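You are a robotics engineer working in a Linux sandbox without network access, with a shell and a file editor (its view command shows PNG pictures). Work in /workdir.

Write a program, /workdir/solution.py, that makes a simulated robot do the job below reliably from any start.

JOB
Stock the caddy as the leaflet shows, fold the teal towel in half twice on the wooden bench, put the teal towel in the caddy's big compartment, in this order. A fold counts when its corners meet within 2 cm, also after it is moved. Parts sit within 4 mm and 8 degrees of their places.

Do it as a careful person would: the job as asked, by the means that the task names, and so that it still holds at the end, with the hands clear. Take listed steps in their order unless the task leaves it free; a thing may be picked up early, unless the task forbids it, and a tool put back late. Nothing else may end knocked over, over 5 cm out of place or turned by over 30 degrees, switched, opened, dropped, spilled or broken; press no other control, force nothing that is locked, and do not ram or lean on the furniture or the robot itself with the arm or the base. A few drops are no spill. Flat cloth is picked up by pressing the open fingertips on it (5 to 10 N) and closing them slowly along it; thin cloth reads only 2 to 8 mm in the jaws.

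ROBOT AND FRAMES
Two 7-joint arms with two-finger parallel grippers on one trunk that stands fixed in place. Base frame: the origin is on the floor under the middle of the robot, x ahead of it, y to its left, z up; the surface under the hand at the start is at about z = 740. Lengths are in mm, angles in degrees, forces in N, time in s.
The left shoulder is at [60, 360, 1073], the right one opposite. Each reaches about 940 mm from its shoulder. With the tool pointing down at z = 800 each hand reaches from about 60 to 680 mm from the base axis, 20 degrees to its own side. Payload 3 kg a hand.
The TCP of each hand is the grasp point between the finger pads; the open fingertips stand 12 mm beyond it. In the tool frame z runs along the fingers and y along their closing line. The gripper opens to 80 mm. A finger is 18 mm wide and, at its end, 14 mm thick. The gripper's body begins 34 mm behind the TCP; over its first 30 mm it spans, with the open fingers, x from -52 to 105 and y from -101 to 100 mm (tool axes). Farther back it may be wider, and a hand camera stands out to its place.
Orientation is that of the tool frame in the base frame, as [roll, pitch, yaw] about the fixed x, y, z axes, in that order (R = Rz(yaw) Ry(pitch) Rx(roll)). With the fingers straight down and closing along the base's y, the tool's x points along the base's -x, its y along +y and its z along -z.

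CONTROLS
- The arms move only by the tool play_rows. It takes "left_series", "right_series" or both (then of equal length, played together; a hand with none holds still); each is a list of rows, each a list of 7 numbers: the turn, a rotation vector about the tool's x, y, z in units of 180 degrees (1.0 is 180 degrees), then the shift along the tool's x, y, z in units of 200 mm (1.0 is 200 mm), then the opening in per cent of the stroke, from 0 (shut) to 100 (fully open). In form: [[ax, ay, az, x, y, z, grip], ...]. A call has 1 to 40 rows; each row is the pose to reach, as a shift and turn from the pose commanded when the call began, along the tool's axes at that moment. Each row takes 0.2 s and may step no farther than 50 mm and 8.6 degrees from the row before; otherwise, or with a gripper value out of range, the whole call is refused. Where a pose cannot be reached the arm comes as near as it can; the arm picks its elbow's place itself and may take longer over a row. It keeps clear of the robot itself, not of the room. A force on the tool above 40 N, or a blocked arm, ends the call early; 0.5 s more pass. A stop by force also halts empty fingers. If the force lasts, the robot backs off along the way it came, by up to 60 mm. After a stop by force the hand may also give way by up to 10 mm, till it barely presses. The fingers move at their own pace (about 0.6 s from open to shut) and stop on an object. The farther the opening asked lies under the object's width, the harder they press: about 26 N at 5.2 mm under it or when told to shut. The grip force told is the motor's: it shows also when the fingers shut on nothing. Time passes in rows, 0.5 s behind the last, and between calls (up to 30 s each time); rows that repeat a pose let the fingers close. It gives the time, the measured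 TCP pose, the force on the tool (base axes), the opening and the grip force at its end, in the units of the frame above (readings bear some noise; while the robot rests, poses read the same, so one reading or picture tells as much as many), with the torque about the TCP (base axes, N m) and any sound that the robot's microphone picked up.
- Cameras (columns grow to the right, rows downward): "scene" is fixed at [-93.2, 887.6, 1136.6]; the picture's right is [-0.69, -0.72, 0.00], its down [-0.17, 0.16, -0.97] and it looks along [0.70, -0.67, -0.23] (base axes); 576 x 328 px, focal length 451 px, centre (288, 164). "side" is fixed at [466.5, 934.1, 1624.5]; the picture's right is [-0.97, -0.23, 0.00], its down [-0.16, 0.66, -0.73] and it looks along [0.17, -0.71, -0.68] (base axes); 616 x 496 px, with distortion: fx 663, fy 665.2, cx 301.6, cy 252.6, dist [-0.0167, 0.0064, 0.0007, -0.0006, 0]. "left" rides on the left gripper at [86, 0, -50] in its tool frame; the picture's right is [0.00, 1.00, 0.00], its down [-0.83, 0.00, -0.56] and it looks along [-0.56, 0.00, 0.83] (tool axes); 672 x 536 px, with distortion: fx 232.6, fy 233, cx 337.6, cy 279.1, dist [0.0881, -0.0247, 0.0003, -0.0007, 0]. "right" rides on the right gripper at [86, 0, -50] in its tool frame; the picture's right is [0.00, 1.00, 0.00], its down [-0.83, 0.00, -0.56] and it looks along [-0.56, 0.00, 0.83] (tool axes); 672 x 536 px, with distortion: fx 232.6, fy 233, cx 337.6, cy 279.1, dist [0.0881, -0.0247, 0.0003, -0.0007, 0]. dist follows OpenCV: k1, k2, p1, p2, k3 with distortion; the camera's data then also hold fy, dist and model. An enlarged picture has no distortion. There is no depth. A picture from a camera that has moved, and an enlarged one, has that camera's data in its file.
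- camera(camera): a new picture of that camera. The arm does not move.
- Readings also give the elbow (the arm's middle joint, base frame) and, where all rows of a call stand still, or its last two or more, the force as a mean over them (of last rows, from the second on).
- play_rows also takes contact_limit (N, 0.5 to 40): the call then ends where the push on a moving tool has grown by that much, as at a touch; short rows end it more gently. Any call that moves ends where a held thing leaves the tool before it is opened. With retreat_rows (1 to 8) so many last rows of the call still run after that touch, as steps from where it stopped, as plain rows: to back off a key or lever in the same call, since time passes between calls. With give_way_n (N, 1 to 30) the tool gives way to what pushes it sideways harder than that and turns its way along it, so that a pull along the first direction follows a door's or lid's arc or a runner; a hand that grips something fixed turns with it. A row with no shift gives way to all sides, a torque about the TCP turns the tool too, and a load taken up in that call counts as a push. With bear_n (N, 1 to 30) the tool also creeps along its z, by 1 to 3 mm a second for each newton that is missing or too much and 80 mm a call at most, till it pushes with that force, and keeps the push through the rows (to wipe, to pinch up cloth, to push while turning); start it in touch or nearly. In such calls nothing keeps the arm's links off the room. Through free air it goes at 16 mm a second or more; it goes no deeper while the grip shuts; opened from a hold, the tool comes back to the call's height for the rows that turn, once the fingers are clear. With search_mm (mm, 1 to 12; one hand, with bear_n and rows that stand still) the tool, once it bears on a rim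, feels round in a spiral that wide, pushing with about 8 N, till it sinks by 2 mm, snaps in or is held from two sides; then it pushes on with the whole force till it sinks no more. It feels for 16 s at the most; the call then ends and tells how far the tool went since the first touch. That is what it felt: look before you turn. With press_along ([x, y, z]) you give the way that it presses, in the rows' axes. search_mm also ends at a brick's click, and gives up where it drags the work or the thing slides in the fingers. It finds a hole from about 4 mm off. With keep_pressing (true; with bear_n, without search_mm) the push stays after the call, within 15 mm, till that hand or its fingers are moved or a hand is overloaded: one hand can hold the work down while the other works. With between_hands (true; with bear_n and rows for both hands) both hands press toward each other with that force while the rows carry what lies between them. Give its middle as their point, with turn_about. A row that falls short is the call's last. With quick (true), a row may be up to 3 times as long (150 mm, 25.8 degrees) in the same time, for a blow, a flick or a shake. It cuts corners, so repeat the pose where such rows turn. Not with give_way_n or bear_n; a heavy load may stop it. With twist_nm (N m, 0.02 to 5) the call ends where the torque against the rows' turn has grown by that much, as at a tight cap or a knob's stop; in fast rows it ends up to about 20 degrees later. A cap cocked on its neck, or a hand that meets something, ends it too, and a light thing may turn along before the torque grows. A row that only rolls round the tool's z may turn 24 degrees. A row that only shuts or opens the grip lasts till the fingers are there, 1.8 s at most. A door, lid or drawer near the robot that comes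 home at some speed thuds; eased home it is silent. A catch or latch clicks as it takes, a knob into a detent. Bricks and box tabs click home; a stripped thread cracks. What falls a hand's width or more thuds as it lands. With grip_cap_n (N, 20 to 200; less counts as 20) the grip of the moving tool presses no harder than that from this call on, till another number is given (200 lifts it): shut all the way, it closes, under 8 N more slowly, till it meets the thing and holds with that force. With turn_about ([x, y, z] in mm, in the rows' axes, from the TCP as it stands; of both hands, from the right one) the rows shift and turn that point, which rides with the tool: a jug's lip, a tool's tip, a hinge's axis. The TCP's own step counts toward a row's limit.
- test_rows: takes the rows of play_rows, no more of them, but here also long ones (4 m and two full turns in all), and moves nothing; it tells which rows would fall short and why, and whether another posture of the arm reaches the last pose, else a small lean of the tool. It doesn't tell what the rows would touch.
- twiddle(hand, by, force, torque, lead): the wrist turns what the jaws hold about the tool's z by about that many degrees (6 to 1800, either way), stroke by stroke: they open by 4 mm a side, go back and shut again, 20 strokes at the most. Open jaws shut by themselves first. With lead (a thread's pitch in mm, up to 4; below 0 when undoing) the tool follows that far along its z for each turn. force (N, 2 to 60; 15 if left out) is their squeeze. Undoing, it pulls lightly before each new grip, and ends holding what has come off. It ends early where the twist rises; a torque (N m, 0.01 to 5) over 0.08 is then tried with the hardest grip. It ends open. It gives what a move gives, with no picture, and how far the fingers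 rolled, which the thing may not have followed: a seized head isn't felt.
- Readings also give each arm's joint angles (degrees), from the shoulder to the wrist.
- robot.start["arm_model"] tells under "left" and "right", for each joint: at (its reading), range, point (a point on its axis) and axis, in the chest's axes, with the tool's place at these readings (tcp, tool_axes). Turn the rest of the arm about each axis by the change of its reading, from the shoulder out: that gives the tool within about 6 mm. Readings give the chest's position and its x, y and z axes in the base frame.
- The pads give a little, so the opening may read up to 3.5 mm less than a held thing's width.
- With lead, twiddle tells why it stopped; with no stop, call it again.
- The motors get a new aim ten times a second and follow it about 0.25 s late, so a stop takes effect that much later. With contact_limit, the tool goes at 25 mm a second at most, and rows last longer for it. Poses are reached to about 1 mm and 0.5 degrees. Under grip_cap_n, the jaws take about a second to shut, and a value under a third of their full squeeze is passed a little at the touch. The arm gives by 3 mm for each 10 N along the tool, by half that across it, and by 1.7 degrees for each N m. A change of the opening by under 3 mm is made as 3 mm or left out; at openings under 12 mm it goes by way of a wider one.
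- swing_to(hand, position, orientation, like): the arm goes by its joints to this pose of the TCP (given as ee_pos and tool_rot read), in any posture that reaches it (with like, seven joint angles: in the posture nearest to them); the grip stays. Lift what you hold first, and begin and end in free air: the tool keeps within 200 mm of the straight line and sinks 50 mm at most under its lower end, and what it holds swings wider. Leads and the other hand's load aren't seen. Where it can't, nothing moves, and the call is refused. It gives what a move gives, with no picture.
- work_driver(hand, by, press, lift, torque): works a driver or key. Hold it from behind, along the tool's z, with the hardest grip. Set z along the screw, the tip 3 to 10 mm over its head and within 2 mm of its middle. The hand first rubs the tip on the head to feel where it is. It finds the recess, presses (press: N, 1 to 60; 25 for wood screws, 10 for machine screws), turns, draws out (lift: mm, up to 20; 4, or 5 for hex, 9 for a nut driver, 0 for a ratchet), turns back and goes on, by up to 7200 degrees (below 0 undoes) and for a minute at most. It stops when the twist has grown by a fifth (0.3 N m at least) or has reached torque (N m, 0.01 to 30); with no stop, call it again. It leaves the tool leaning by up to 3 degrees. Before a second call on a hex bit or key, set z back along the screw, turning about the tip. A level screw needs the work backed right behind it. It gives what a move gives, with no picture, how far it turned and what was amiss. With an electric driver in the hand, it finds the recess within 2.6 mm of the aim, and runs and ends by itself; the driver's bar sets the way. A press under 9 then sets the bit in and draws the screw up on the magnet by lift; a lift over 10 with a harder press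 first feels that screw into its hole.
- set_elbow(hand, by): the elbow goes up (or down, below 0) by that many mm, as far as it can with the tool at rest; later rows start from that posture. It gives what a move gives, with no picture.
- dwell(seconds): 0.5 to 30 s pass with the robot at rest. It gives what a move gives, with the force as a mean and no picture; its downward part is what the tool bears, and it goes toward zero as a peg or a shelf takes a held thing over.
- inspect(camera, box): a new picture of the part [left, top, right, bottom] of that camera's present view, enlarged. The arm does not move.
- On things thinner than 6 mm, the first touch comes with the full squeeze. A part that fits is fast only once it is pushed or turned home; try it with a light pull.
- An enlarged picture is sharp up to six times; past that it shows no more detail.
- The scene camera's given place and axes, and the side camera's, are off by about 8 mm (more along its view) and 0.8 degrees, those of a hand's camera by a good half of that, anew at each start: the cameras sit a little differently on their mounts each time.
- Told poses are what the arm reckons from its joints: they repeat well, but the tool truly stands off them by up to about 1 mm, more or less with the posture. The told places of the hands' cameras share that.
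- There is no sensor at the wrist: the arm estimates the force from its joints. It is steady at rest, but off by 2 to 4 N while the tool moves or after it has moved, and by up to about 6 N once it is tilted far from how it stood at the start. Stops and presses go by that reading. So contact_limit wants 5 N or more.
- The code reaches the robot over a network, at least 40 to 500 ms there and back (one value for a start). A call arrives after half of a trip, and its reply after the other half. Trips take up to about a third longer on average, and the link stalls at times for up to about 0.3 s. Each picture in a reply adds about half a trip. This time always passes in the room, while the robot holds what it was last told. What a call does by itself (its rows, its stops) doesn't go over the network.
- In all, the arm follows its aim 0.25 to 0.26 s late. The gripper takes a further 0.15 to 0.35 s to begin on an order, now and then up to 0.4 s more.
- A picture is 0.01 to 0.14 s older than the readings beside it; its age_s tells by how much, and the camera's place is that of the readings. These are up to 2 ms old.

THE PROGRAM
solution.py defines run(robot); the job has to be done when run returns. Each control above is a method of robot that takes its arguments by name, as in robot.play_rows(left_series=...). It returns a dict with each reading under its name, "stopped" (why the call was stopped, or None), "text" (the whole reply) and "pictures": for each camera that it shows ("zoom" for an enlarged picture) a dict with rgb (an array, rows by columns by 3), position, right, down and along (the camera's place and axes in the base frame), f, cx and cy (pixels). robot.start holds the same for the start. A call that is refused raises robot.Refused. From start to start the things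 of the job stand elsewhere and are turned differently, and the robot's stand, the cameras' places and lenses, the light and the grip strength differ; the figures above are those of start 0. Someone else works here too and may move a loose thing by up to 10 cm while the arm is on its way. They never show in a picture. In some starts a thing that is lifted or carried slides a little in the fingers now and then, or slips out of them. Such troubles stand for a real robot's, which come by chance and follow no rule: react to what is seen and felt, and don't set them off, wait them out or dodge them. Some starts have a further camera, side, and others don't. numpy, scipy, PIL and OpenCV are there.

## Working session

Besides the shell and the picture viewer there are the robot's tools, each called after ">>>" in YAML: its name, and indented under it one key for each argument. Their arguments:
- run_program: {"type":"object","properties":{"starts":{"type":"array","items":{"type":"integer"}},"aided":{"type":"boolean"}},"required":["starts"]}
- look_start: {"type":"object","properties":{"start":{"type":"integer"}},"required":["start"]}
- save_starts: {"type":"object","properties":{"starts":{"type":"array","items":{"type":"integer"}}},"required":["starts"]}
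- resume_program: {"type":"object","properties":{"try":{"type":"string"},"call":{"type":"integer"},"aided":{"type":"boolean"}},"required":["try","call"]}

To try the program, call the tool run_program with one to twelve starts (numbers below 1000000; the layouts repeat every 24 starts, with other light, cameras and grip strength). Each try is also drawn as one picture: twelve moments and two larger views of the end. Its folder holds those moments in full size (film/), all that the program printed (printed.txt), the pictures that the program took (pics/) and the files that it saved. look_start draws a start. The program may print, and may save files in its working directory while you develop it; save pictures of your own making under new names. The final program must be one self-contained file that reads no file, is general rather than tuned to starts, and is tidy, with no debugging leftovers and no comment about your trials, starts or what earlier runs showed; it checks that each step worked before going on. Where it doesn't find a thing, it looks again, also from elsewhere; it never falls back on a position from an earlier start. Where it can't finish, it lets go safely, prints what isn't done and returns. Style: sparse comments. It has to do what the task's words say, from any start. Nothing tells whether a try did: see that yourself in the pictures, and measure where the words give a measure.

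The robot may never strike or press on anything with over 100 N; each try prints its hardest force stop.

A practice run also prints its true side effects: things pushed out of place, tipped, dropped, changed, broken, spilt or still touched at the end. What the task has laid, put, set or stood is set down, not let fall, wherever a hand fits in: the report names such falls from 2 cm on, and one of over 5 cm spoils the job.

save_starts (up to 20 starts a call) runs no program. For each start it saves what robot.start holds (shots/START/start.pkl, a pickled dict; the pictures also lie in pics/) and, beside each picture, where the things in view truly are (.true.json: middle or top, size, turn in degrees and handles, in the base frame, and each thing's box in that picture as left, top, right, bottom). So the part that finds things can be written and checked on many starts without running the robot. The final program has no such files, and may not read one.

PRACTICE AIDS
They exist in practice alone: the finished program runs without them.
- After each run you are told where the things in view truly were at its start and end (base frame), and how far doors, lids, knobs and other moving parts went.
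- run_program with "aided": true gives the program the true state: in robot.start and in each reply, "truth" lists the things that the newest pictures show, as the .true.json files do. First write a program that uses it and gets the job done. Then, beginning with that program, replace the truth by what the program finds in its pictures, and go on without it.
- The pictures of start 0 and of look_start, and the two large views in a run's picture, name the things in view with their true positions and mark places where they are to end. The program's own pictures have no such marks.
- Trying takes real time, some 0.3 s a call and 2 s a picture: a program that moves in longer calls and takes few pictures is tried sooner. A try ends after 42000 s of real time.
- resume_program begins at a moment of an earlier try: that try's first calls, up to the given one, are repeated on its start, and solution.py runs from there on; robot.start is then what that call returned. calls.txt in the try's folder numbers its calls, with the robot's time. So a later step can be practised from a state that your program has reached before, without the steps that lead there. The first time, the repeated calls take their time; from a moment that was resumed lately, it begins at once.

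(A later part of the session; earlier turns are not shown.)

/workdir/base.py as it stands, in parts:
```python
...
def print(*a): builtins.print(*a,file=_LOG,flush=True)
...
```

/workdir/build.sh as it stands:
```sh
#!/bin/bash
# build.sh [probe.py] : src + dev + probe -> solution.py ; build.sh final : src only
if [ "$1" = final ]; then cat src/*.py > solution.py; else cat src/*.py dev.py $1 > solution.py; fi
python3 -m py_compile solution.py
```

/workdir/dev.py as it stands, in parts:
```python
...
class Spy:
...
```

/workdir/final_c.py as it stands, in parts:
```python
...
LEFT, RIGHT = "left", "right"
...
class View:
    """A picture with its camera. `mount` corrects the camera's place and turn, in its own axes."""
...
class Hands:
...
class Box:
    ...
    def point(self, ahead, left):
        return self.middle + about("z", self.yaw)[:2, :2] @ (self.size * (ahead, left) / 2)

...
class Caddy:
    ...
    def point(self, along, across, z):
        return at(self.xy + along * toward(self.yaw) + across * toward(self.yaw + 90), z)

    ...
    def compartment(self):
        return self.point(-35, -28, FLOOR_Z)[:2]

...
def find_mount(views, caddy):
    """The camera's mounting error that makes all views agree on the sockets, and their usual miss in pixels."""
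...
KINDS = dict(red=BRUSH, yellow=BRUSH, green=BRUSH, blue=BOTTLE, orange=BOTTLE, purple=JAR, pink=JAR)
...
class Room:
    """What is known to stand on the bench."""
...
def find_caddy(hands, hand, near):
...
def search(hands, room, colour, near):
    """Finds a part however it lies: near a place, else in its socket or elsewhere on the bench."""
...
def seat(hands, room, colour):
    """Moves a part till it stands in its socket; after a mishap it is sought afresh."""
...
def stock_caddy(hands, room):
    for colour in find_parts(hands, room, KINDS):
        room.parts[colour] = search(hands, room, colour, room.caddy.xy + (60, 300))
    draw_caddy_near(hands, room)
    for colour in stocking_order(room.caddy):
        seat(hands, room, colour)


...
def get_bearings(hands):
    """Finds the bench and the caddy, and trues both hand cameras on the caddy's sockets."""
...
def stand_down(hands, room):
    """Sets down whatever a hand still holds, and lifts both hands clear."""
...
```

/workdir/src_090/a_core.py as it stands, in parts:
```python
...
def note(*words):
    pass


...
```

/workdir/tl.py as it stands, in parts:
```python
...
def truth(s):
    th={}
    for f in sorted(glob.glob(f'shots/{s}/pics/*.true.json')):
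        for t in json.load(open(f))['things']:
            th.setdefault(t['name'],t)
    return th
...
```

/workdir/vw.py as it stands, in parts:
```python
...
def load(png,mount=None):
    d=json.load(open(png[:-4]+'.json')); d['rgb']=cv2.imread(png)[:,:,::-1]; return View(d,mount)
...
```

View /workdir/m1.png

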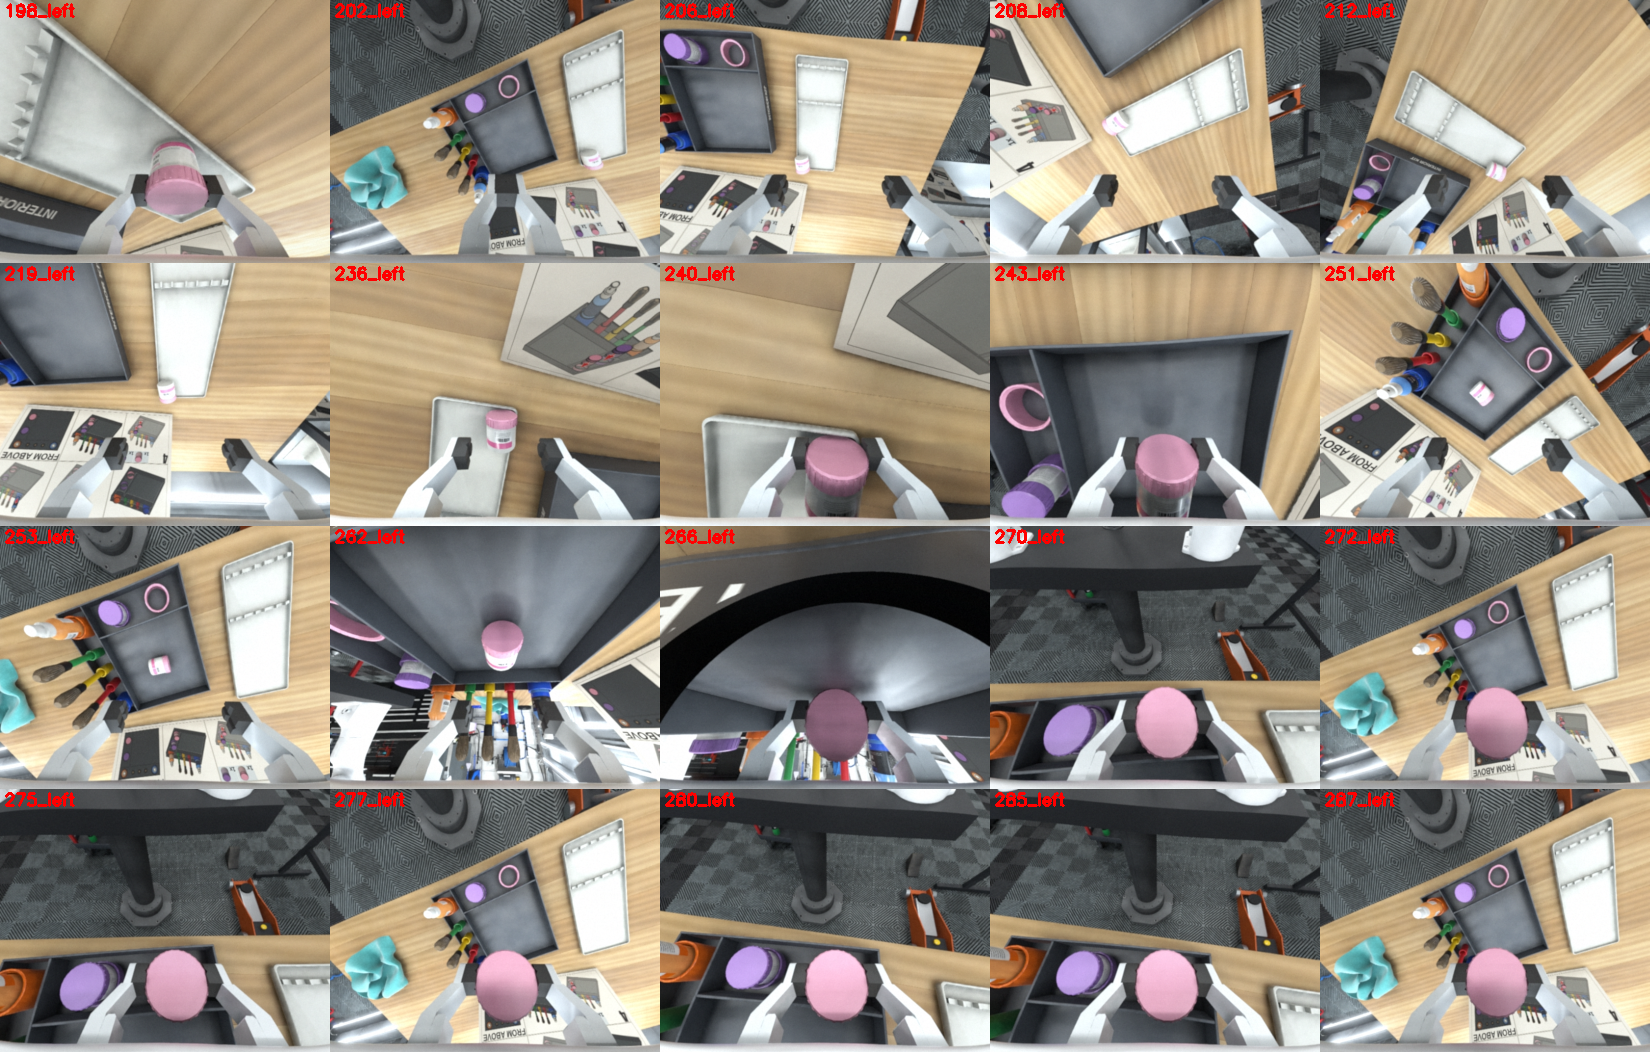

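View /workdir/m2.png

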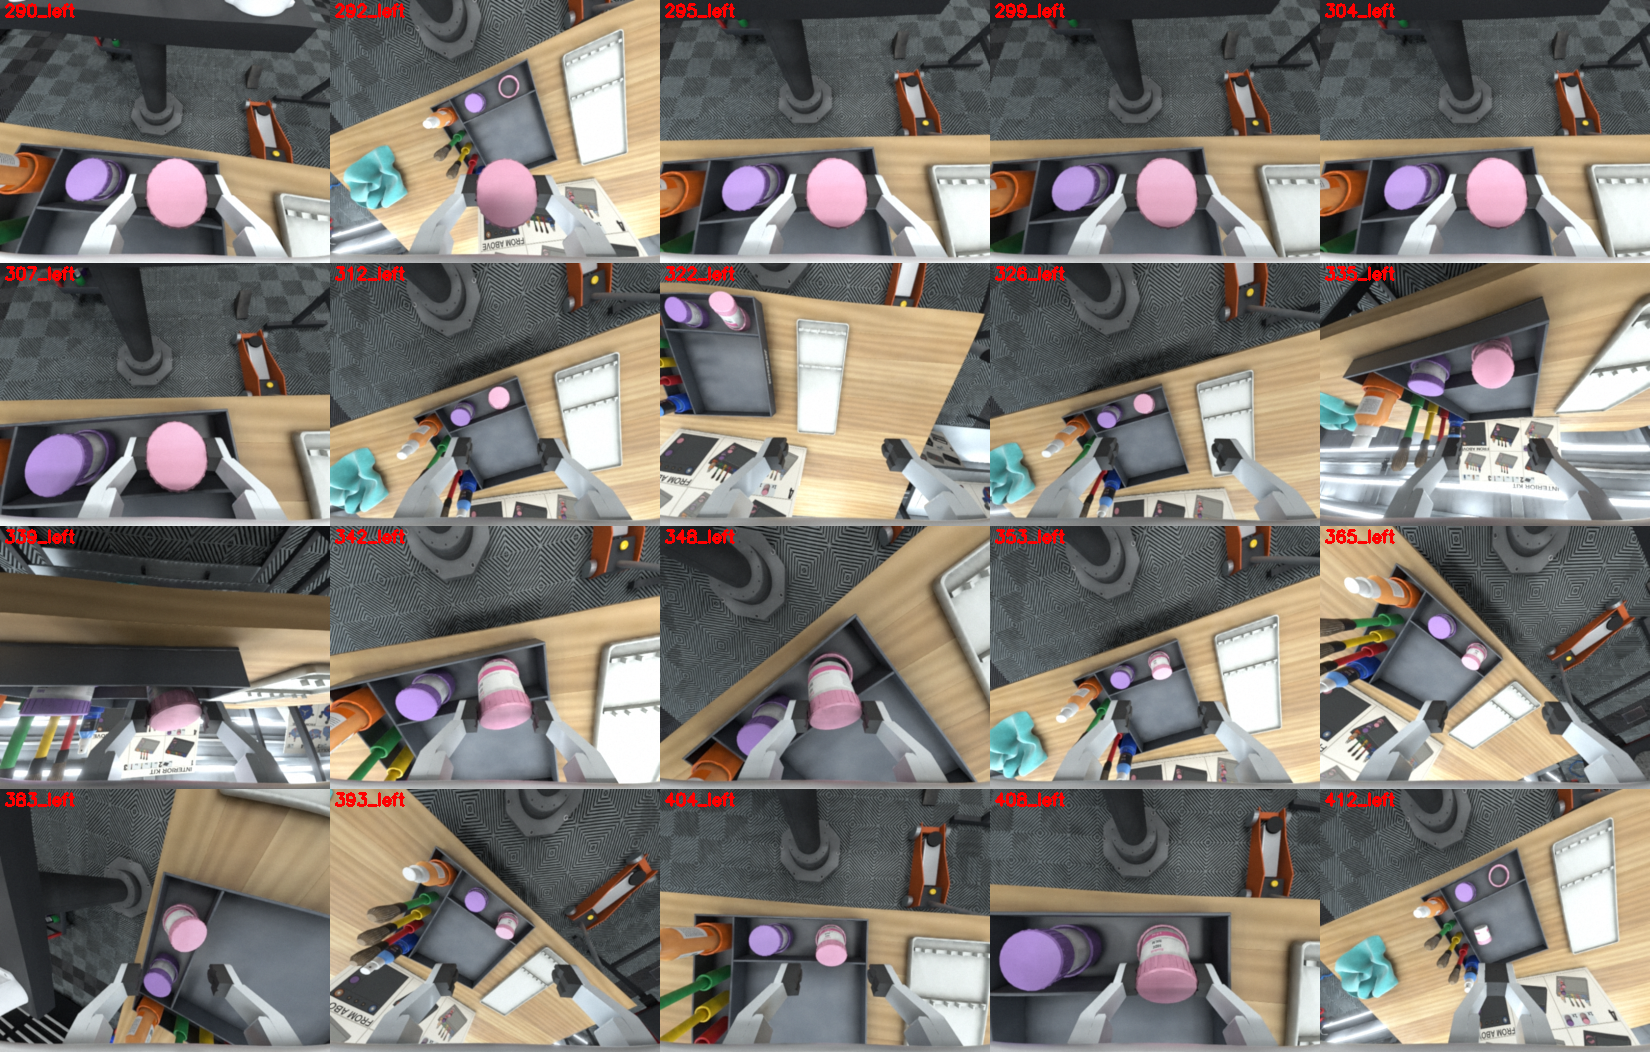

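```bash
cd /workdir; cat src/d_find.py
```

```text
# ---------------------------------------------------------------- fitting shapes to pictures

# hue from, hue to, saturation from, saturation to
COLOURS = dict(red=(-10, 9, 125, 255), orange=(14, 33, 130, 255), yellow=(41, 66, 105, 255),
               green=(110, 150, 70, 255), blue=(200, 240, 70, 255), purple=(256, 310, 42, 160),
               pink=(-45, 9, 20, 118))
TONES = dict(red=(1, 0, 0), orange=(1, 0.3, 0), yellow=(1, 1, 0), green=(0, 1, 0), blue=(-0.2, 0.3, 1),
             purple=(0.7, 0.3, 1), pink=(1, 0.7, 0.8))


def showing(view, colour):
    hue, saturation, value = cv2.split(cv2.cvtColor(cv2.GaussianBlur(view.rgb, (0, 0), 0.7), cv2.COLOR_RGB2HSV_FULL))
    first, last, pale, deep = COLOURS[colour]
    fits = (hue * (360 / 256) - first) % 360 <= last - first
    glare = (colour == "pink") & (value > 215) & (saturation < 36)
    return np.maximum(fits & (saturation >= pale) & (saturation <= deep) & (value > 45), 0.5 * glare).astype(np.float32)


def arc(middle, radius, a=(1, 0, 0), b=(0, 1, 0), half=180.0):
    t = np.radians(np.linspace(-half, half, 6 + int(radius * half / 80)))
    return middle + radius * (np.outer(np.cos(t), a) + np.outer(np.sin(t), b))


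def stroke(a, b, step):
    return np.linspace(a, b, 2 + int(dist(a, b) / step))


def shift(way, step, count):
    return np.r_[np.multiply(way, step), 0, 0, 0], count


def swivel(axis, step, count):
    return np.r_[0, 0, 0, np.multiply(axis, step)], count


def marks(edges):
    """An edge is a line and the change of colour toward its left, or None where any change will do."""
    points = np.vstack([line for line, _ in edges])
    ahead = np.vstack([np.gradient(line, axis=0) for line, _ in edges])
    tones = np.vstack([np.tile(np.zeros(3) if tone is None else unit(tone), (len(line), 1)) for line, tone in edges])
    return points, ahead, tones, np.ones(len(points))


class Sight:
    """The marks of some edges that a view shows."""

    def __init__(self, view, edges):
        seen = view.shows(edges[0])
        self.view, (self.points, ahead, self.tones, self.weights) = view, [column[seen] for column in edges]
        along = view.project(self.points + 0.1 * ahead) - view.project(self.points)
        self.along = (along / np.maximum(np.linalg.norm(along, axis=1, keepdims=True), 1e-9)).astype(np.float32)

    def scores(self, pivot, tries, blur):
        turns = Rotation.from_rotvec(tries[:, 3:], degrees=True).as_matrix()
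        q = self.view.project((self.points - pivot) @ turns.transpose(0, 2, 1) + (pivot + tries[:, :3])[:, None])
        du, dv = (cv2.remap(s, q.astype(np.float32), None, cv2.INTER_LINEAR) for s in self.view.slopes(blur))
        change = du * self.along[:, 1:] - dv * self.along[:, :1]
        size = np.where(self.tones.any(1), (change * self.tones.astype(np.float32)).sum(2), np.linalg.norm(change, axis=2))
        return np.sqrt(np.maximum(size, 0)) @ self.weights

    def clarity(self, pivot, best):
        astray = [np.r_[self.view.axes[:, :2] @ toward(angle) * 7, 0, 0, 0] for angle in range(0, 360, 30)]
        fit, *others = self.scores(pivot, best + np.array([np.zeros(6), *astray]), 0.6)
        return float(fit / max(np.median(others), 1e-6))


def seek(sights, pivot, moves, possible=None):
    """Tries so many steps of each move either way and lays the sights' marks on their pictures' edges.

    Returns the pivot's new place, the turn about it, and how clearly the edges stand out there."""
    sights = [sight for sight in sights if len(sight.points) >= 12]
    if not sights:
        return pivot, np.eye(3), 0.0
    steps, counts = np.array([m[0] for m in moves]), [m[1] for m in moves]
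    pixels_per_step = np.linalg.norm(steps[0, :3]) * sights[0].view.f[0] / dist(pivot, sights[0].view.eye)
    best = np.zeros(6)
    for scale in (1, 0.45, 0.2, 0.08):
        grid = np.stack(np.meshgrid(*[np.arange(-n, n + 1) for n in counts]), -1).reshape(-1, len(moves))
        tries = best + scale * grid @ steps
        tries = tries if possible is None else tries[possible(tries)]
        scores = sum(sight.scores(pivot, tries, max(0.6, 0.4 * scale * pixels_per_step)) for sight in sights)
        best, counts = tries[scores.argmax()], [2] * len(moves)
    clarity = float(np.mean([sight.clarity(pivot, best) for sight in sights]))
    return pivot + best[:3], Rotation.from_rotvec(best[3:], degrees=True).as_matrix(), clarity


# ---------------------------------------------------------------- the bench

def bench_corner(view, warmth):
    """The near right corner of the bench top, whose red is at least so much above its blue; or None."""
    red, _, blue = cv2.split(cv2.GaussianBlur(view.rgb.astype(np.float32), (0, 0), 1.5))
    wood = ((red > 80) & (red - blue > warmth * (red + blue))).astype(np.float32)
    plan = Plan((300, -900), (900, -100), 3.0)
    line = plan.outline(plan.draw(view, wood, BENCH_Z) > 0.5)
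    if line is None or cv2.contourArea(line.astype(np.float32)) < 30000:
        return None
    corner = at(np.percentile(line, 5, axis=0), BENCH_Z)
    edges = [(stroke(corner + (0, 5, 0), corner + (0, 330, 0), 5)[::-1], (1, 0.7, 0.3)),
             (stroke(corner + (5, 0, 0), corner + (330, 0, 0), 5), (1, 0.7, 0.3))]
    corner, _, clarity = seek([Sight(view, marks(edges))], corner, [shift((1, 0, 0), 2, 8), shift((0, 1, 0), 2, 8)])
    return corner[:2] if clarity > 1.5 else None


# ---------------------------------------------------------------- the caddy

# along the caddy, across it, height of the top, inner and outer radius
SOCKETS = dict(red=(-45, 107, 785, 7.1, 11.5), yellow=(0, 107, 785, 7.1, 11.5), green=(45, 107, 785, 7.1, 11.5),
               blue=(-108, 107, 785, 19, 23), orange=(108, 107, 785, 19, 23),
               purple=(108, 20, 762, 22, 26), pink=(108, -76, 762, 22, 26))
WALLS = [((-143.7, -133.6), (143.7, -133.6)), ((143.7, -133.6), (143.7, 133.6)), ((143.7, 133.6), (-143.7, 133.6)),
         ((-143.7, 133.6), (-143.7, -133.6)), ((-143.7, 77.8), (143.7, 77.8)), ((73.6, -133.6), (73.6, 77.8))]
FLOOR_Z, WALL_Z, FUNNEL = 744.0, 774.0, 2.0


class Caddy:
    def __init__(self, xy, yaw):
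        self.xy, self.yaw = np.array(xy[:2], float), float(yaw)

    def point(self, along, across, z):
        return at(self.xy + along * toward(self.yaw) + across * toward(self.yaw + 90), z)

    def socket(self, colour):
        return self.point(*SOCKETS[colour][:3])

    def compartment(self):
        return self.point(-35, -28, FLOOR_Z)[:2]

    def mouth(self, colour):
        inner, outer = SOCKETS[colour][3:]
        return [(arc(self.socket(colour) - FUNNEL * UP, inner)[::-1], TONES[colour]),
                (arc(self.socket(colour), outer), TONES[colour])]

    def walls(self, aside=0.0):
        return [stroke(*[self.point(*(end + aside * leftward(unit(np.subtract(b, a)))), WALL_Z) for end in (a, b)], 11)
                for a, b in WALLS]

    def fitted(self, view, step=1.5, count=4):
        edges = [edge for colour in SOCKETS for edge in self.mouth(colour)]
        edges += [(line, (-1, -1, -1)) for line in self.walls(1.25)]
        edges += [(line, None if i < 4 else (1, 1, 1)) for i, line in enumerate(self.walls(-1.25))]
        moves = [shift((1, 0, 0), step, count), shift((0, 1, 0), step, count), swivel(UP, step / 2.2, count)]
        middle, turn, clarity = seek([Sight(view, marks(edges))], self.point(0, 0, WALL_Z), moves)
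        return Caddy(middle, self.yaw + heading(turn[:, 0])), clarity

    def aim(self, view, colour, taken):
        """A socket's mouth as a near view shows it, from its own rim and those of its free neighbours."""
        near = [c for c in SOCKETS if c not in taken and dist(self.socket(c), self.socket(colour)) < 100]
        edges = [edge for c in near + [colour] for edge in self.mouth(c)]
        moves = [shift(way, 0.8, 3) for way in np.eye(3)] + [swivel(UP, 0.4, 2)]
        middle, _, clarity = seek([Sight(view, marks(edges))], self.socket(colour), moves)
        return middle, clarity


def spot_caddy(view):
    """Where the sockets' colours make the caddy's pattern, or None."""
    plan = Plan((350, -550), (1200, 700), 3.0)
    signs = {}
    for colour, (_, _, z, _, radius) in SOCKETS.items():
        share = cv2.GaussianBlur(plan.draw(view, showing(view, colour), z - 4), (0, 0), radius / 4)
        signs[colour] = np.sqrt(np.maximum(share, 0))
    best = 0, None
    for yaw in range(0, 360, 3):
        offsets = {c: np.round(Caddy((0, 0), yaw).socket(c)[:2] / plan.pitch).astype(int) for c in SOCKETS}
        votes = sum(np.roll(signs[c], -offsets[c], (0, 1)) for c in SOCKETS)
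        peak = np.unravel_index(votes.argmax(), votes.shape)
        if votes[peak] > best[0]:
            best = votes[peak], Caddy(plan.xy[peak], yaw)
    note("caddy votes", best[0])
    return best[1].fitted(view, 2.5, 6)[0] if best[0] > 3 else None


def socket_marks(view, caddy, step):
    rough = caddy.fitted(view, step, 5)[0]
    moves = [shift((1, 0, 0), step / 2, 5), shift((0, 1, 0), step / 2, 5)]
    fits = {c: seek([Sight(view, marks(rough.mouth(c)))], rough.socket(c), moves)
            for c in SOCKETS if view.shows(rough.socket(c), 25)}
    return [(view, colour, view.project(middle)) for colour, (middle, _, clarity) in fits.items() if clarity > 1.5]


def find_mount(views, caddy):
    """The camera's mounting error that makes all views agree on the sockets, and their usual miss in pixels."""
    usual = np.array([5, 5, 5, 0.5, 0.5, 0.5])

    def misses(x):
        for view in views:
            view.remount(x[:6] * usual)
        guess = Caddy(x[6:8], x[8])
        return np.concatenate([view.project(guess.socket(colour)) - uv for view, colour, uv in found] + [0.2 * x[:6]])

    x = np.r_[np.zeros(6), caddy.xy, caddy.yaw]
    for step in (2.5, 1.0):
        found = [mark for view in views for mark in socket_marks(view, Caddy(x[6:8], x[8]), step)]
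        if len(found) < 4 * len(views):
            return np.zeros(6), caddy, np.inf
        for scale in (3.0, 0.4):
            x = least_squares(misses, x, loss="cauchy", f_scale=scale).x
        miss = float(np.percentile(np.abs(misses(x)), 85))
    note("marks", len(found))
    return x[:6] * usual, Caddy(x[6:8], x[8]), miss


# ---------------------------------------------------------------- brushes, bottles and jars

@dataclass
class Kind:
    """A round part; heights count along its axis from the end that goes into the socket."""
    name: str
    profile: list   # height, radius
    sides: list     # radius, from, to
    rims: list      # radius, height, facing up (1) or down (-1), brighter above (1) or below (-1)
    painted: list   # radius, from, to
    bands: list     # radius, from, to, shade
    held_at: float = field(compare=False)
    width: float = field(compare=False)
    opening: float = field(compare=False)


OWN, WHITE, BLACK = range(3)
BRUSH = Kind("brush", [(0, 4.7), (2, 6.25), (102, 6.25), (103, 7.5), (108, 8.3)],
             [(6.25, 4, 101), (8.3, 107, 121), (10.5, 135, 148), (5, 154, 154)],
             [(4.7, 0, -1, 0), (6.25, 102, 0, -1), (8.5, 121, 0, 1)], [(6.25, 4, 98)],
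             [(8, 106, 118, BLACK)], 79, 12.5, 24)
BOTTLE = Kind("bottle", [(0, 16), (2, 17.8), (83, 17.8), (94, 11), (106, 11), (107, 7.5), (122, 7.5)],
              [(17.8, 2, 83), (11, 95, 106), (7.5, 107, 122)],
              [(17.8, 0, -1, 0), (17.8, 80, 0, 0), (11, 93, 0, 0), (11, 106, 1, 0), (7.5, 122, 1, 0)],
              [(17.8, 34, 44), (16, 85, 88)], [(17.8, 5, 30, OWN), (11, 97, 104, WHITE), (7.5, 110, 119, WHITE)], 102, 22, 38)
JAR = Kind("jar", [(0, 19.5), (2, 20.7), (36, 20.7), (37, 22), (48, 22)],
           [(20.7, 2, 35), (22, 37, 48)], [(20.7, 0, -1, 0), (22, 36, 0, 0), (22, 48, 1, 0)],
           [(22, 38, 46)], [(20.7, 17, 32, WHITE)], 43, 44, 56)
SPARE_HOLDS = [replace(BRUSH, held_at=52), replace(BRUSH, held_at=24), replace(BOTTLE, held_at=62, width=35.6, opening=48)]
KINDS = dict(red=BRUSH, yellow=BRUSH, green=BRUSH, blue=BOTTLE, orange=BOTTLE, purple=JAR, pink=JAR)


class Part:
    def __init__(self, colour, foot, axis=UP, kind=None):
        self.colour, self.kind = colour, kind or KINDS[colour]
        self.foot, self.axis = np.array(foot, float), unit(axis)
        self.upright = self.axis[2] > 0.99

    def point(self, height):
        return self.foot + height * self.axis

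    def holds(self):
        """The part with each place where it can be held."""
        spare = [kind for kind in SPARE_HOLDS if kind == self.kind and not self.upright]
        return [self] + [Part(self.colour, self.foot, self.axis, kind) for kind in spare]

    def lowest(self):
        heights, radii = np.array(self.kind.profile).T
        return float((self.foot[2] + heights * self.axis[2] - radii * np.hypot(*self.axis[:2])).min())

    def lines(self, eye):
        off = eye - self.foot
        level = off @ self.axis
        a = unit(off - level * self.axis)
        b = np.cross(self.axis, a)
        half = lambda radius: np.arccos(min(radius / max(off @ a, 1e-6), 1))
        lines = [arc(self.point(h), r, a, b, 180 if facing * (level - h) > 0 else np.degrees(half(r)) + 1)
                 for r, h, facing, _ in self.kind.rims]
        for r, low, high in self.kind.sides:
            if high > low and off @ a > 1.3 * r:
                for side in (1, -1):
                    out = r * (a * np.cos(half(r)) + side * b * np.sin(half(r)))
                    lines.append(stroke(self.point(low) + out, self.point(high) + out, 3))
        return lines

    def fitted(self, views, moves, height=None):
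        pivot = self.point(height or self.kind.held_at)
        tones = [sign * (np.array(TONES[self.colour]) + 0.3) if sign else None for *_, sign in self.kind.rims]
        sights = [Sight(view, marks(list(zip_longest(self.lines(view.eye), tones)))) for view in views]
        middle, turn, clarity = seek(sights, pivot, moves)
        return self.carried(To(pivot, np.eye(3)), To(middle, turn)), clarity

    def settled(self, view, step=1.5, count=5):
        """Fitted as something that rests on a level surface."""
        moves = [shift((1, 0, 0), step, count), shift((0, 1, 0), step, count)]
        return self.fitted([view], moves + [swivel(UP, step, 4)] * (not self.upright))

    def carried(self, start, end):
        turn = end.R @ start.R.T
        return Part(self.colour, end.p + turn @ (self.foot - start.p), turn @ self.axis, self.kind)

    def surface(self, eye, bands):
        """Points on these bands that face the eye, and points just beside them; both told from the foot."""
        b = unit(np.cross(self.axis, self.foot - eye))
        a = np.cross(self.axis, b)
        spots = [(h, r) for r, low, high in bands for h in np.linspace(low, high, 2 + int(high - low) // 9)]
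        inner = [h * self.axis + r * (k * b + np.sqrt(1 - k * k) * a) for h, r in spots for k in (-0.7, 0, 0.7)]
        outer = [h * self.axis + (r + 5) * k * b for h, r in spots for k in (-1, 1)]
        if bands is JAR.painted and unit(eye - self.foot) @ self.axis > 0.3:
            inner, outer = np.vstack([inner, arc(48 * self.axis, 16, a, b)[::6]]), arc(48 * self.axis, 28, -a, b, 100)
        return np.array(inner), np.array(outer)

    def paint(self, view, mask, feet):
        """For each of these places of the foot, how well the part's colour fills its shape and stops beside it."""
        inner, outer = (view.sample(mask, feet[:, None] + points) for points in self.surface(view.eye, self.kind.painted))
        return inner.mean(1) - (outer > 0.6).mean(1)

    def resemblance(self, view, shades, feet):
        """The same, with the part's white and black bands."""
        bands = [view.sample(shades[shade], feet[:, None] + self.surface(view.eye, [band])[0]).mean(1)
                 for *band, shade in self.kind.bands]
        return self.paint(view, shades[OWN], feet) + 0.5 * np.mean(bands, axis=0)

    def likeness(self, view):
        return float(self.paint(view, showing(view, self.colour), self.foot[None])[0])

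    def cloud(self):
        a, b = square_to(self.axis)
        widest = lambda height: max(r for r, _, high in self.kind.sides if high >= height)
        return np.vstack([arc(self.point(h), widest(h) if self.upright else r, a, b)[::3]
                          for r, low, high in self.kind.sides for h in np.arange(high, max(low, 25) - 1, -14)])


class Held:
    """A part in the jaws, with the edges that it showed when they closed; all in the tool's axes."""

    def __init__(self, part, view, pose, width):
        self.camera, self.width = view.seen_from(pose), width
        view, part = self.bare(view, pose), part.carried(pose, TOOL)
        centred = Part(part.colour, part.foot * (1, 0, 1), part.axis * (1, 0, 1), part.kind)
        self.part = centred.fitted([view], [shift((0, 1, 0), 0.5, 2)])[0]
        self.edges = self.imprint(view)

    def bare(self, view, pose):
        view = view.seen_from(pose)
        for box in finger_boxes(self.width):
            view.cover(box[:3] + CUBE * (box[3:] + 1))
        return view

    def imprint(self, view):
        part = self.part
        heights, radii = np.array(part.kind.profile).T
        du, dv = view.slopes(1.2)
        strongest = (du * du + dv * dv).argmax(2)[..., None]
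        slope = np.concatenate([np.take_along_axis(s, strongest, 2) for s in (du, dv)], 2)
        v, u = np.nonzero(cv2.Canny(*cv2.split((slope * 64).astype(np.int16)), 130, 260, L2gradient=True))
        rays = view.rays(np.column_stack([u, v]))
        ahead = np.abs(rays[:, 1]) < 0.45
        u, v = u[ahead], v[ahead]
        along = view.eye + rays[ahead, None] * np.arange(40, 190, 0.5)[:, None]
        h = (along - part.foot) @ part.axis
        gap = np.linalg.norm(along - part.foot - h[..., None] * part.axis, axis=2) - np.interp(h, heights, radii)
        gap = np.maximum(gap, np.maximum(-h, h - heights[-1]))
        keep = np.flatnonzero(gap.min(1) < 1.8)
        keep = keep[::len(keep) // 700 + 1]
        u, v, gap = u[keep], v[keep], gap[keep]
        normal = slope[v, u] / np.linalg.norm(slope[v, u], axis=1, keepdims=True)
        tones = du[v, u] * normal[:, :1] + dv[v, u] * normal[:, 1:]
        tones *= ((gap.min(1) < -1.8) / np.linalg.norm(tones, axis=1))[:, None]
        lengthwise = np.abs(normal[:, 0]) > 0.7
        weights = (np.where(lengthwise, lengthwise.sum(), (~lengthwise).sum()) / max(len(u), 1)) ** -0.6
        return along[keep, np.maximum(gap, 0).argmin(1)], normal[:, ::-1] * (-1, 1) @ view.axes[:, :2].T, tones, weights

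    def follow(self, view, sunk=-99.0):
        """The part as it sits now, in the base frame: it may have slid or swung between the pads."""
        R = view.axes @ self.camera.axes.T
        pose = To(view.eye - R @ self.camera.eye, R)
        view = self.bare(view, pose)
        edges = [column[(self.edges[0] - self.part.foot) @ self.part.axis > sunk + 5] for column in self.edges]
        if len(edges[0]) < 12:
            return self.part.carried(TOOL, pose)
        pivot = edges[0].mean(0)
        sight = unit((pivot - view.eye) * (1, 0, 1))
        moves = [shift(np.cross(sight, (0, 1, 0)), 1.2, 22), shift(sight, 2.5, 7),
                 swivel((0, 1, 0), 2.5, 8), shift((0, 1, 0), 0.5, 0)]

        def between_pads(tries):
            turns = Rotation.from_rotvec(tries[:, 3:], degrees=True)
            feet = turns.apply(self.part.foot - pivot) + pivot + tries[:, :3]
            return np.linalg.norm(np.cross(feet, turns.apply(self.part.axis)), axis=1) < max(13, off_middle + 1)

        off_middle = np.linalg.norm(np.cross(self.part.foot, self.part.axis))
        middle, turn, clarity = seek([Sight(view, edges)], pivot, moves, between_pads)
        part = self.part.carried(To(pivot, np.eye(3)), To(middle, turn))
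        note("follow", part.foot - self.part.foot, "swing", np.degrees(np.cross(self.part.axis, part.axis)[1]), "clar", clarity * 10)
        dump(held=self.part.carried(TOOL, pose), fine=part.carried(TOOL, pose), view=view, now=pose, edges=self.edges)
        if dist(part.foot, self.part.foot) < 2 and part.axis @ self.part.axis > 0.999:
            part = self.part
        elif sunk < 0:
            points, ahead, tones, weights = self.edges
            self.part, self.edges = part, ((points - pivot) @ turn.T + middle, ahead @ turn.T, tones, weights)
        return part.carried(TOOL, pose)


def shades_in(view, colour, caddy):
    """Where a view shows a part's own colour, white and black. On the part's socket, its colour says little."""
    own, socket = showing(view, colour), np.zeros_like(view.clear)
    rings = np.vstack([arc(at(caddy.socket(colour), z), SOCKETS[colour][4] + 2) for z in (FLOOR_Z, SOCKETS[colour][2])])
    if view.shows(rings, -150).all():
        cv2.fillConvexPoly(socket, cv2.convexHull(view.project(rings).astype(np.int32)), 1)
    _, saturation, value = cv2.split(cv2.cvtColor(view.rgb, cv2.COLOR_RGB2HSV))
    white, black = (saturation < 45) & (value > 130), np.clip((130.0 - value) / 60, 0, 1.5) * (saturation < 110)
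    own[(value < 130) & (saturation < 45)] = 0
    return own * (1 - np.float32(0.6) * socket), white.astype(np.float32), black.astype(np.float32)


def spot_part(view, colour, caddy, plan):
    """The likeliest place of a loose part in this view, and how well it fits: a brush lying, the others standing."""
    kind, shades = KINDS[colour], shades_in(view, colour, caddy)
    radius, low, high = kind.painted[-1]
    axes = [at(toward(a), 0) for a in range(0, 360, 10)] if kind == BRUSH else [UP]
    z = BENCH_Z + 18 if kind == BRUSH else FLOOR_Z - 2 * (kind == BOTTLE)
    coloured = plan.draw(view, shades[OWN], z + axes[0][2] * (low + high) / 2) > 0.7
    spots = plan.xy[ndimage.distance_transform_edt(~coloured) * plan.pitch < 0.8 * radius]
    spots = spots[np.linalg.norm(spots - caddy.socket(colour)[:2], axis=1) > 30]
    spots = spots[::len(spots) * len(axes) // 60000 + 1]
    guesses = []
    for axis, tile in product(axes, np.unique(spots // 200, axis=0)):
        feet = np.insert(spots[(spots // 200 == tile).all(1)], 2, z, axis=1) - axis * (1, 1, 0) * (low + high) / 2
        scores = Part(colour, np.median(feet, 0), axis).resemblance(view, shades, feet)
        for _ in range(1 if kind == BRUSH else 2):
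            best = scores.argmax()
            guesses.append((scores[best], Part(colour, feet[best], axis)))
            scores[np.linalg.norm(feet - feet[best], axis=1) < 12] = -1
    fits = [part.settled(view, 2.0) for _, part in sorted(guesses, key=lambda g: -g[0])[:4]]
    fits = [(clarity + float(part.resemblance(view, shades, part.foot[None])[0]), part) for part, clarity in fits]
    score, part = max(fits, key=lambda f: f[0], default=(0, None))
    note("spotted", colour, score * 10)
    return score, part


def square_to(axis):
    a = unit(np.cross(axis, (0.6, 0.8, 0.01)))
    return a, np.cross(axis, a)


def guesses_at(colour, cells):
    """Ways for a part to stand, lean or lie with its coloured band at these points: each an axis and places of the foot."""
    kind = KINDS[colour]
    _, low, high = kind.painted[0]
    slopes = range(-90, 91, 15) if kind == JAR else (-30, -20, -10, 0, 10, 20, 30, 45, 60, 75, 90)
    for slope in np.radians(slopes):
        for angle in np.linspace(0, 360, int(np.cos(slope) * (24 if kind == JAR else 40)) + 1, endpoint=False):
            axis = at(toward(angle) * np.cos(slope), np.sin(slope))
            feet = cells - (low + high) / 2 * axis
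            lowest = feet[:, 2] + Part(colour, np.zeros(3), axis).lowest()
            rests = (lowest > BENCH_Z - 8) & (lowest < (FLOOR_Z + 8 if abs(axis[2]) > 0.95 else WALL_Z + 14))
            if rests.any():
                yield axis, feet[rests]


def locate(views, colour, caddy, near):
    """How a part stands, leans or lies that these views show near a place, and how well it fits there."""
    kind, shades = KINDS[colour], [shades_in(view, colour, caddy) for view in views]
    plan = Plan(near - 250, near + 250, 4.0)
    cells = np.stack([np.dstack([plan.xy, np.full(plan.xy.shape[:2], z)]) for z in range(746, 850, 4)]).reshape(-1, len(plan.xy), 3)
    votes = sum(view.sample(s[OWN], cells) ** 2 for view, s in zip(views, shades))
    cells, votes = cells[votes > 1.1], votes[votes > 1.1]
    cells = cells[np.argsort(-votes)[:max(400, (votes > 2.5).sum())]]
    cells = cells[::len(cells) // 400 + 1]

    def likeness(part, feet):
        return np.mean([part.resemblance(view, s, feet) for view, s in zip(views, shades)], axis=0)

    def likeliest(axis, feet):
        scores = likeness(Part(colour, np.median(feet, 0), axis), feet)
        return scores.max(), Part(colour, feet[scores.argmax()], axis)

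    def rated(part, clarity):
        return clarity + float(likeness(part, part.foot[None])[0]) - abs(part.lowest() - FLOOR_Z) / 200, part

    def refined(part, shifts, swivels):
        across = square_to(part.axis)
        moves = [shift(way, 2.0, shifts) for way in (*across, 1.5 * part.axis)] + [swivel(way, 4.0, swivels) for way in across]
        part, clarity = part.fitted(views, [move for move in moves if move[1]], np.mean(kind.painted[0][1:]))
        return rated(part, clarity)

    tried = []
    for _, part in sorted((likeliest(*guess) for guess in guesses_at(colour, cells)), key=lambda g: -g[0]):
        if len(tried) < 7 and all(part.axis @ other.axis < 0.9 or dist(part.foot, other.foot) > 25 for other in tried):
            tried.append(part)
    fits = sorted((refined(refined(part, 3, 0)[1], 0, 4) for part in tried), key=lambda f: -f[0])
    fits = [refined(part, 2, 2) for _, part in fits[:3]]
    standing = [(Part(colour, at(caddy.socket(colour), FLOOR_Z)), 0.7)]
    cells = cells[np.linalg.norm(cells[:, :2] - caddy.socket(colour)[:2], axis=1) > 40]
    if len(cells) and kind != BRUSH:
        standing.append((likeliest(UP, cells * (1, 1, 0) + (FLOOR_Z - 2) * UP)[1], 2.0))
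    for part, step in standing:
        part, clarity = part.fitted(views, [shift(way, step, 4) for way in np.eye(3)[:2]])
        fits.append(rated(part, clarity + 0.2))
    for score, part in fits: note("  guess", part.foot, part.axis * 10, score * 10)
    return max(fits, key=lambda f: f[0])
```

```bash
cd /workdir; cat q22.py; cat > q40.py <<'E'
def run(robot):
    robot = Spy(robot); hands = Hands(robot)
    globals()["DEV_TOWEL"] = False
    room = get_bearings(hands)
    try:
        stock_caddy(hands, room)
    except Failed as e:
        note("FAILED", str(e))
    stand_down(hands, room)
E
./build.sh q40.py; cat dl.sh
```

```text
_hover, _locate = hover, locate
DOOMED = set()
def truth_of(colour):
    t = Spy.me.truth.get(colour + " " + KINDS[colour].name)
    return (t["centre"], t["tilt"]) if t else (None, None)
def hover(hands, room, hand, part, goal, height, shunned=()):
    if part.colour not in DOOMED: return _hover(hands, room, hand, part, goal, height, shunned)
    DOOMED.discard(part.colour); go = hands.go
    def dropping(h, *path, **kw):
        hands.go = go
        steps = hands.steps({h: list(path)}, 36, 7.5)[h]
        k = min(int(len(steps) * RNG.uniform(0.15, 1.3)), len(steps) - 1)
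        for w in steps[max(k - 2, 0):]: w.grip = part.kind.opening
        go(h, *steps[:k + 1], To(), To(), To(), step=50, turn=8.5); hands.robot.dwell(seconds=1.0)
        go(h, To(hands.p(h) + 40 * UP)); hands.set_grip(h, 0)
        note("DROP", part.colour, k, "of", len(steps))
        return "dropped"
    hands.go = dropping
    r = _hover(hands, room, hand, part, goal, height, shunned); hands.go = go
    return r
def locate(views, colour, caddy, near):
    global note
    n = note; note = lambda *a: None
    score, part = _locate(views, colour, caddy, near); note = n
    c, tilt = truth_of(colour)
    note("  TRUE", colour, c, tilt, "err", c and dist(part.point({"brush": 77, "bottle": 61, "jar": 24}[part.kind.name]), c), "tilt", np.degrees(np.arccos(part.axis[2])))
    return score, part
def run(robot):
    global DEV_TOWEL, RNG
    DEV_TOWEL = False
    robot = Spy(robot); hands = Hands(robot)
    room = get_bearings(hands)
    RNG = np.random.default_rng(int(hands.mount[LEFT][0] * 1e6) % 100000)
    DOOMED.update(RNG.choice(list(KINDS), 4, replace=False))
    find_parts(hands, room, KINDS); draw_caddy_near(hands, room)
    for colour in stocking_order(room.caddy):
        try: seat(hands, room, colour)
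        except (Failed, robot.Refused) as e:
            note("FAILED", colour, e); stand_down(hands, room)
        c, tilt = truth_of(colour); note("END", colour, c and np.array(c[:2]) - room.caddy.socket(colour)[:2], tilt)
#!/bin/bash
# compact drop log
grep -E "DROP|located|TRUE [a-z]+ \[|FAILED|MISSED|STOCKED|stopped|transfer|before grasp|sunk|short" $1/log.txt | grep -v -E "TRUE tilt| test " | awk '
$3=="TRUE"{t=$5" "$6" e"$8; next}
$3=="located"{l=$4" "t" sc"$NF; if(l2!=t){print $1,"  loc",l}; l2=t; next}
$3=="transfer"{tr=$4" "$6" g"$11 $12" p"$15; next}
$3=="before"{b=$6" c"$8" l"$10; print $1,"  try",tr,b; next}
$3=="sunk"{print $1,"   sunk",$4,$6; next}
$3=="stopped"{print $1,"    stop row",$7,$10,$11,$12; next}
{$2=""; print substr($0,1,60)}'
```

>>> run_program:
  starts: [1068]
  aided: true

```text
start 1068: the program ran to its end; ended at 282 s after 176 calls; force stops 0; side effects: none; picture: runs/092_start1068/film.png
truly, at the start (base frame, mm): grey caddy middle [728.0, 109.0, 762.0], turned -178.0 degrees; green brush middle [652.0, 425.0, 758.0], turned -90.0 degrees; red brush middle [652.0, 385.0, 758.0], turned -90.0 degrees; yellow brush middle [652.0, 345.0, 758.0], turned -90.0 degrees; orange bottle middle [881.0, 508.0, 801.0], turned 46.0 degrees; blue bottle middle [858.0, 351.0, 805.0], turned -90.0 degrees; purple jar middle [784.0, 349.0, 768.0], turned -90.0 degrees; pink jar middle [784.0, 421.0, 768.0], turned -90.0 degrees; teal towel middle [719.0, -330.0, 763.0], its own corners [[733.0, -319.0, 741.0], [799.0, -386.0, 741.0], [743.0, -368.0, 787.0], [608.0, -233.0, 741.0]], 31% lying open; wooden bench top [930.0, 150.0, 740.0], turned -90.0 degrees; caddy's big compartment top [762.0, 138.0, 744.0],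 turned -178.0 degrees; white drying tray middle [730.0, 385.0, 749.0], turned -90.0 degrees
truly, at the end (base frame, mm): grey caddy middle [709.0, 110.0, 762.0], turned -177.0 degrees; green brush middle [670.0, 1.0, 821.0], turned -170.0 degrees; red brush middle [760.0, 5.0, 821.0], turned 171.0 degrees; yellow brush middle [714.0, 3.0, 821.0], turned -166.0 degrees; orange bottle middle [607.0, -3.0, 805.0], turned -7.0 degrees; blue bottle middle [821.0, 9.0, 805.0], turned -96.0 degrees; purple jar middle [603.0, 85.0, 768.0], turned -77.0 degrees; pink jar middle [597.0, 179.0, 768.0], turned -52.0 degrees; teal towel middle [719.0, -330.0, 763.0], its own corners [[733.0, -319.0, 741.0], [799.0, -386.0, 741.0], [743.0, -368.0, 787.0], [608.0, -233.0, 741.0]], 31% lying open; wooden bench top [930.0, 150.0, 740.0], turned -90.0 degrees; caddy's big compartment top [743.0, 139.0, 744.0], turned -177.0 degrees; white drying tray middle [731.0, 386.0, 749.0], turned -90.0 degrees
```

```bash
cd /workdir; grep -E "mount|outlook|stopped" runs/092_start1068/log.txt | cut -c1-170; cat > t_m.py <<'E'
import sys, json, glob, numpy as np, cv2
sys.path.insert(0,'.'); 
import importlib.util
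spec=importlib.util.spec_from_file_location('s','final_c.py'); s=importlib.util.module_from_spec(spec); sys.modules['s']=s; spec.loader.exec_module(s)
def pic(f):
    d=json.load(open(f+'.json')); d['rgb']=cv2.imread(f+'.png')[:,:,::-1]; return d
d='runs/091_start1068/pics/'
print(json.load(open(d+'018_left.json')))
for hand,ns in (('left',(18,21,23,26)),('right',(6,9,11,14))):
    views=[s.View(pic(d+'%03d_%s'%(n,hand))) for n in ns]
    m,c,miss=s.find_mount(views,s.Caddy((728,109),-178)); print(hand,np.round(m,2).tolist(),c.xy,c.yaw,miss)
E
python3 t_m.py
```

```text
 11  17.8 mount [0.7,-0.2,-6.6,0.3,-0.1,-0.3] 14.6
 20  37.3 mount [-7.2,2.2,3.8,0.2,-0.5,-0.3] 20.2
 30  56.0 outlooks [-1.1,3.5,4.9] pull 20
{'position': [690.8, 194.9, 1031.3], 'right': [0.9786, 0.2054, -0.0046], 'down': [0.1891, -0.8917, 0.4112], 'along': [0.0804, -0.4033, -0.9115], 'f': 232.6, 'cx': 337.6, 'cy': 279.1, 'fy': 233.0, 'dist': [0.0881, -0.0247, 0.0003, -0.0007, 0], 'model': 'radial', 'age_s': 0.024}
left [-7.08, 1.57, 3.67, 0.07, -0.52, -0.08] [728.98943112 108.70013505] -177.65352581651723 0.2081939562509116
right [0.44, -0.06, -6.61, 0.24, -0.11, -0.42] [728.00868894 108.52354034] -177.66553606406126 0.23875880267868013
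```

```bash
cd /workdir; cat > q41.py <<'E'
_locate = locate
def locate(views, colour, caddy, near):
    global note
    n = note; note = lambda *a: None
    score, part = _locate(views, colour, caddy, near); note = n
    t = Spy.me.truth.get(colour + " " + KINDS[colour].name)
    note("  TRUE", colour, t["centre"], t["tilt"], "err", part.point(24) - t["centre"], "tilt", np.degrees(np.arccos(part.axis[2])))
    return score, part
def run(robot):
    globals()["DEV_TOWEL"] = False
    robot = Spy(robot); hands = Hands(robot)
    hands.mount = {RIGHT: np.array([0.7,-0.2,-6.6,0.27,-0.1,-0.35]), LEFT: np.array([-7.15,2.0,3.75,0.15,-0.5,-0.22])}
    room = Room(np.array([520., -520.]), Caddy((693, 110), -177)); room.stocked = [c for c in KINDS if c != "pink"]
    room.caddy = find_caddy(hands, LEFT, room.caddy.xy)
    room.parts["pink"] = search(hands, room, "pink", room.caddy.compartment())
    try:
        seat(hands, room, "pink")
    except Failed as e:
        note("FAILED", str(e))
    stand_down(hands, room)
E
./build.sh q41.py
```

```text
(no output)
```

>>> resume_program:
  try: "091_start1068"
  call: 220
  aided: true

```text
start 1068: the program ran to its end; ended at 446 s after 60 calls; force stops 0; side effects: none; picture: runs/093_start1068/film.png
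truly, at the start (base frame, mm): grey caddy middle [728.0, 109.0, 762.0], turned -178.0 degrees; green brush middle [652.0, 425.0, 758.0], turned -90.0 degrees; red brush middle [652.0, 385.0, 758.0], turned -90.0 degrees; yellow brush middle [652.0, 345.0, 758.0], turned -90.0 degrees; orange bottle middle [881.0, 508.0, 801.0], turned 46.0 degrees; blue bottle middle [858.0, 351.0, 805.0], turned -90.0 degrees; purple jar middle [784.0, 349.0, 768.0], turned -90.0 degrees; pink jar middle [784.0, 421.0, 768.0], turned -90.0 degrees; teal towel middle [719.0, -330.0, 763.0], its own corners [[733.0, -319.0, 741.0], [799.0, -386.0, 741.0], [743.0, -368.0, 787.0], [608.0, -233.0, 741.0]], 31% lying open; wooden bench top [930.0, 150.0, 740.0], turned -90.0 degrees; caddy's big compartment top [762.0, 138.0, 744.0], turned -178.0 degrees; white drying tray middle [730.0, 385.0, 749.0], turned -90.0 degrees
truly, at the end (base frame, mm): grey caddy middle [693.0, 109.0, 762.0], turned -177.0 degrees; green brush middle [653.0, 1.0, 821.0], turned 175.0 degrees; red brush middle [744.0, 5.0, 821.0], turned 175.0 degrees; yellow brush middle [698.0, 2.0, 821.0], turned -164.0 degrees; orange bottle middle [591.0, -3.0, 805.0], turned -7.0 degrees; blue bottle middle [805.0, 8.0, 805.0], turned -101.0 degrees; purple jar middle [586.0, 84.0, 768.0], turned -81.0 degrees; pink jar middle [581.0, 180.0, 768.0], turned -6.0 degrees; teal towel middle [719.0, -330.0, 763.0], its own corners [[733.0, -319.0, 741.0], [799.0, -386.0, 741.0], [743.0, -368.0, 787.0], [608.0, -233.0, 741.0]], 31% lying open; wooden bench top [930.0, 150.0, 740.0], turned -90.0 degrees; caddy's big compartment top [726.0, 139.0, 744.0], turned -177.0 degrees; white drying tray middle [730.0, 387.0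, 749.0], turned -90.0 degrees
```

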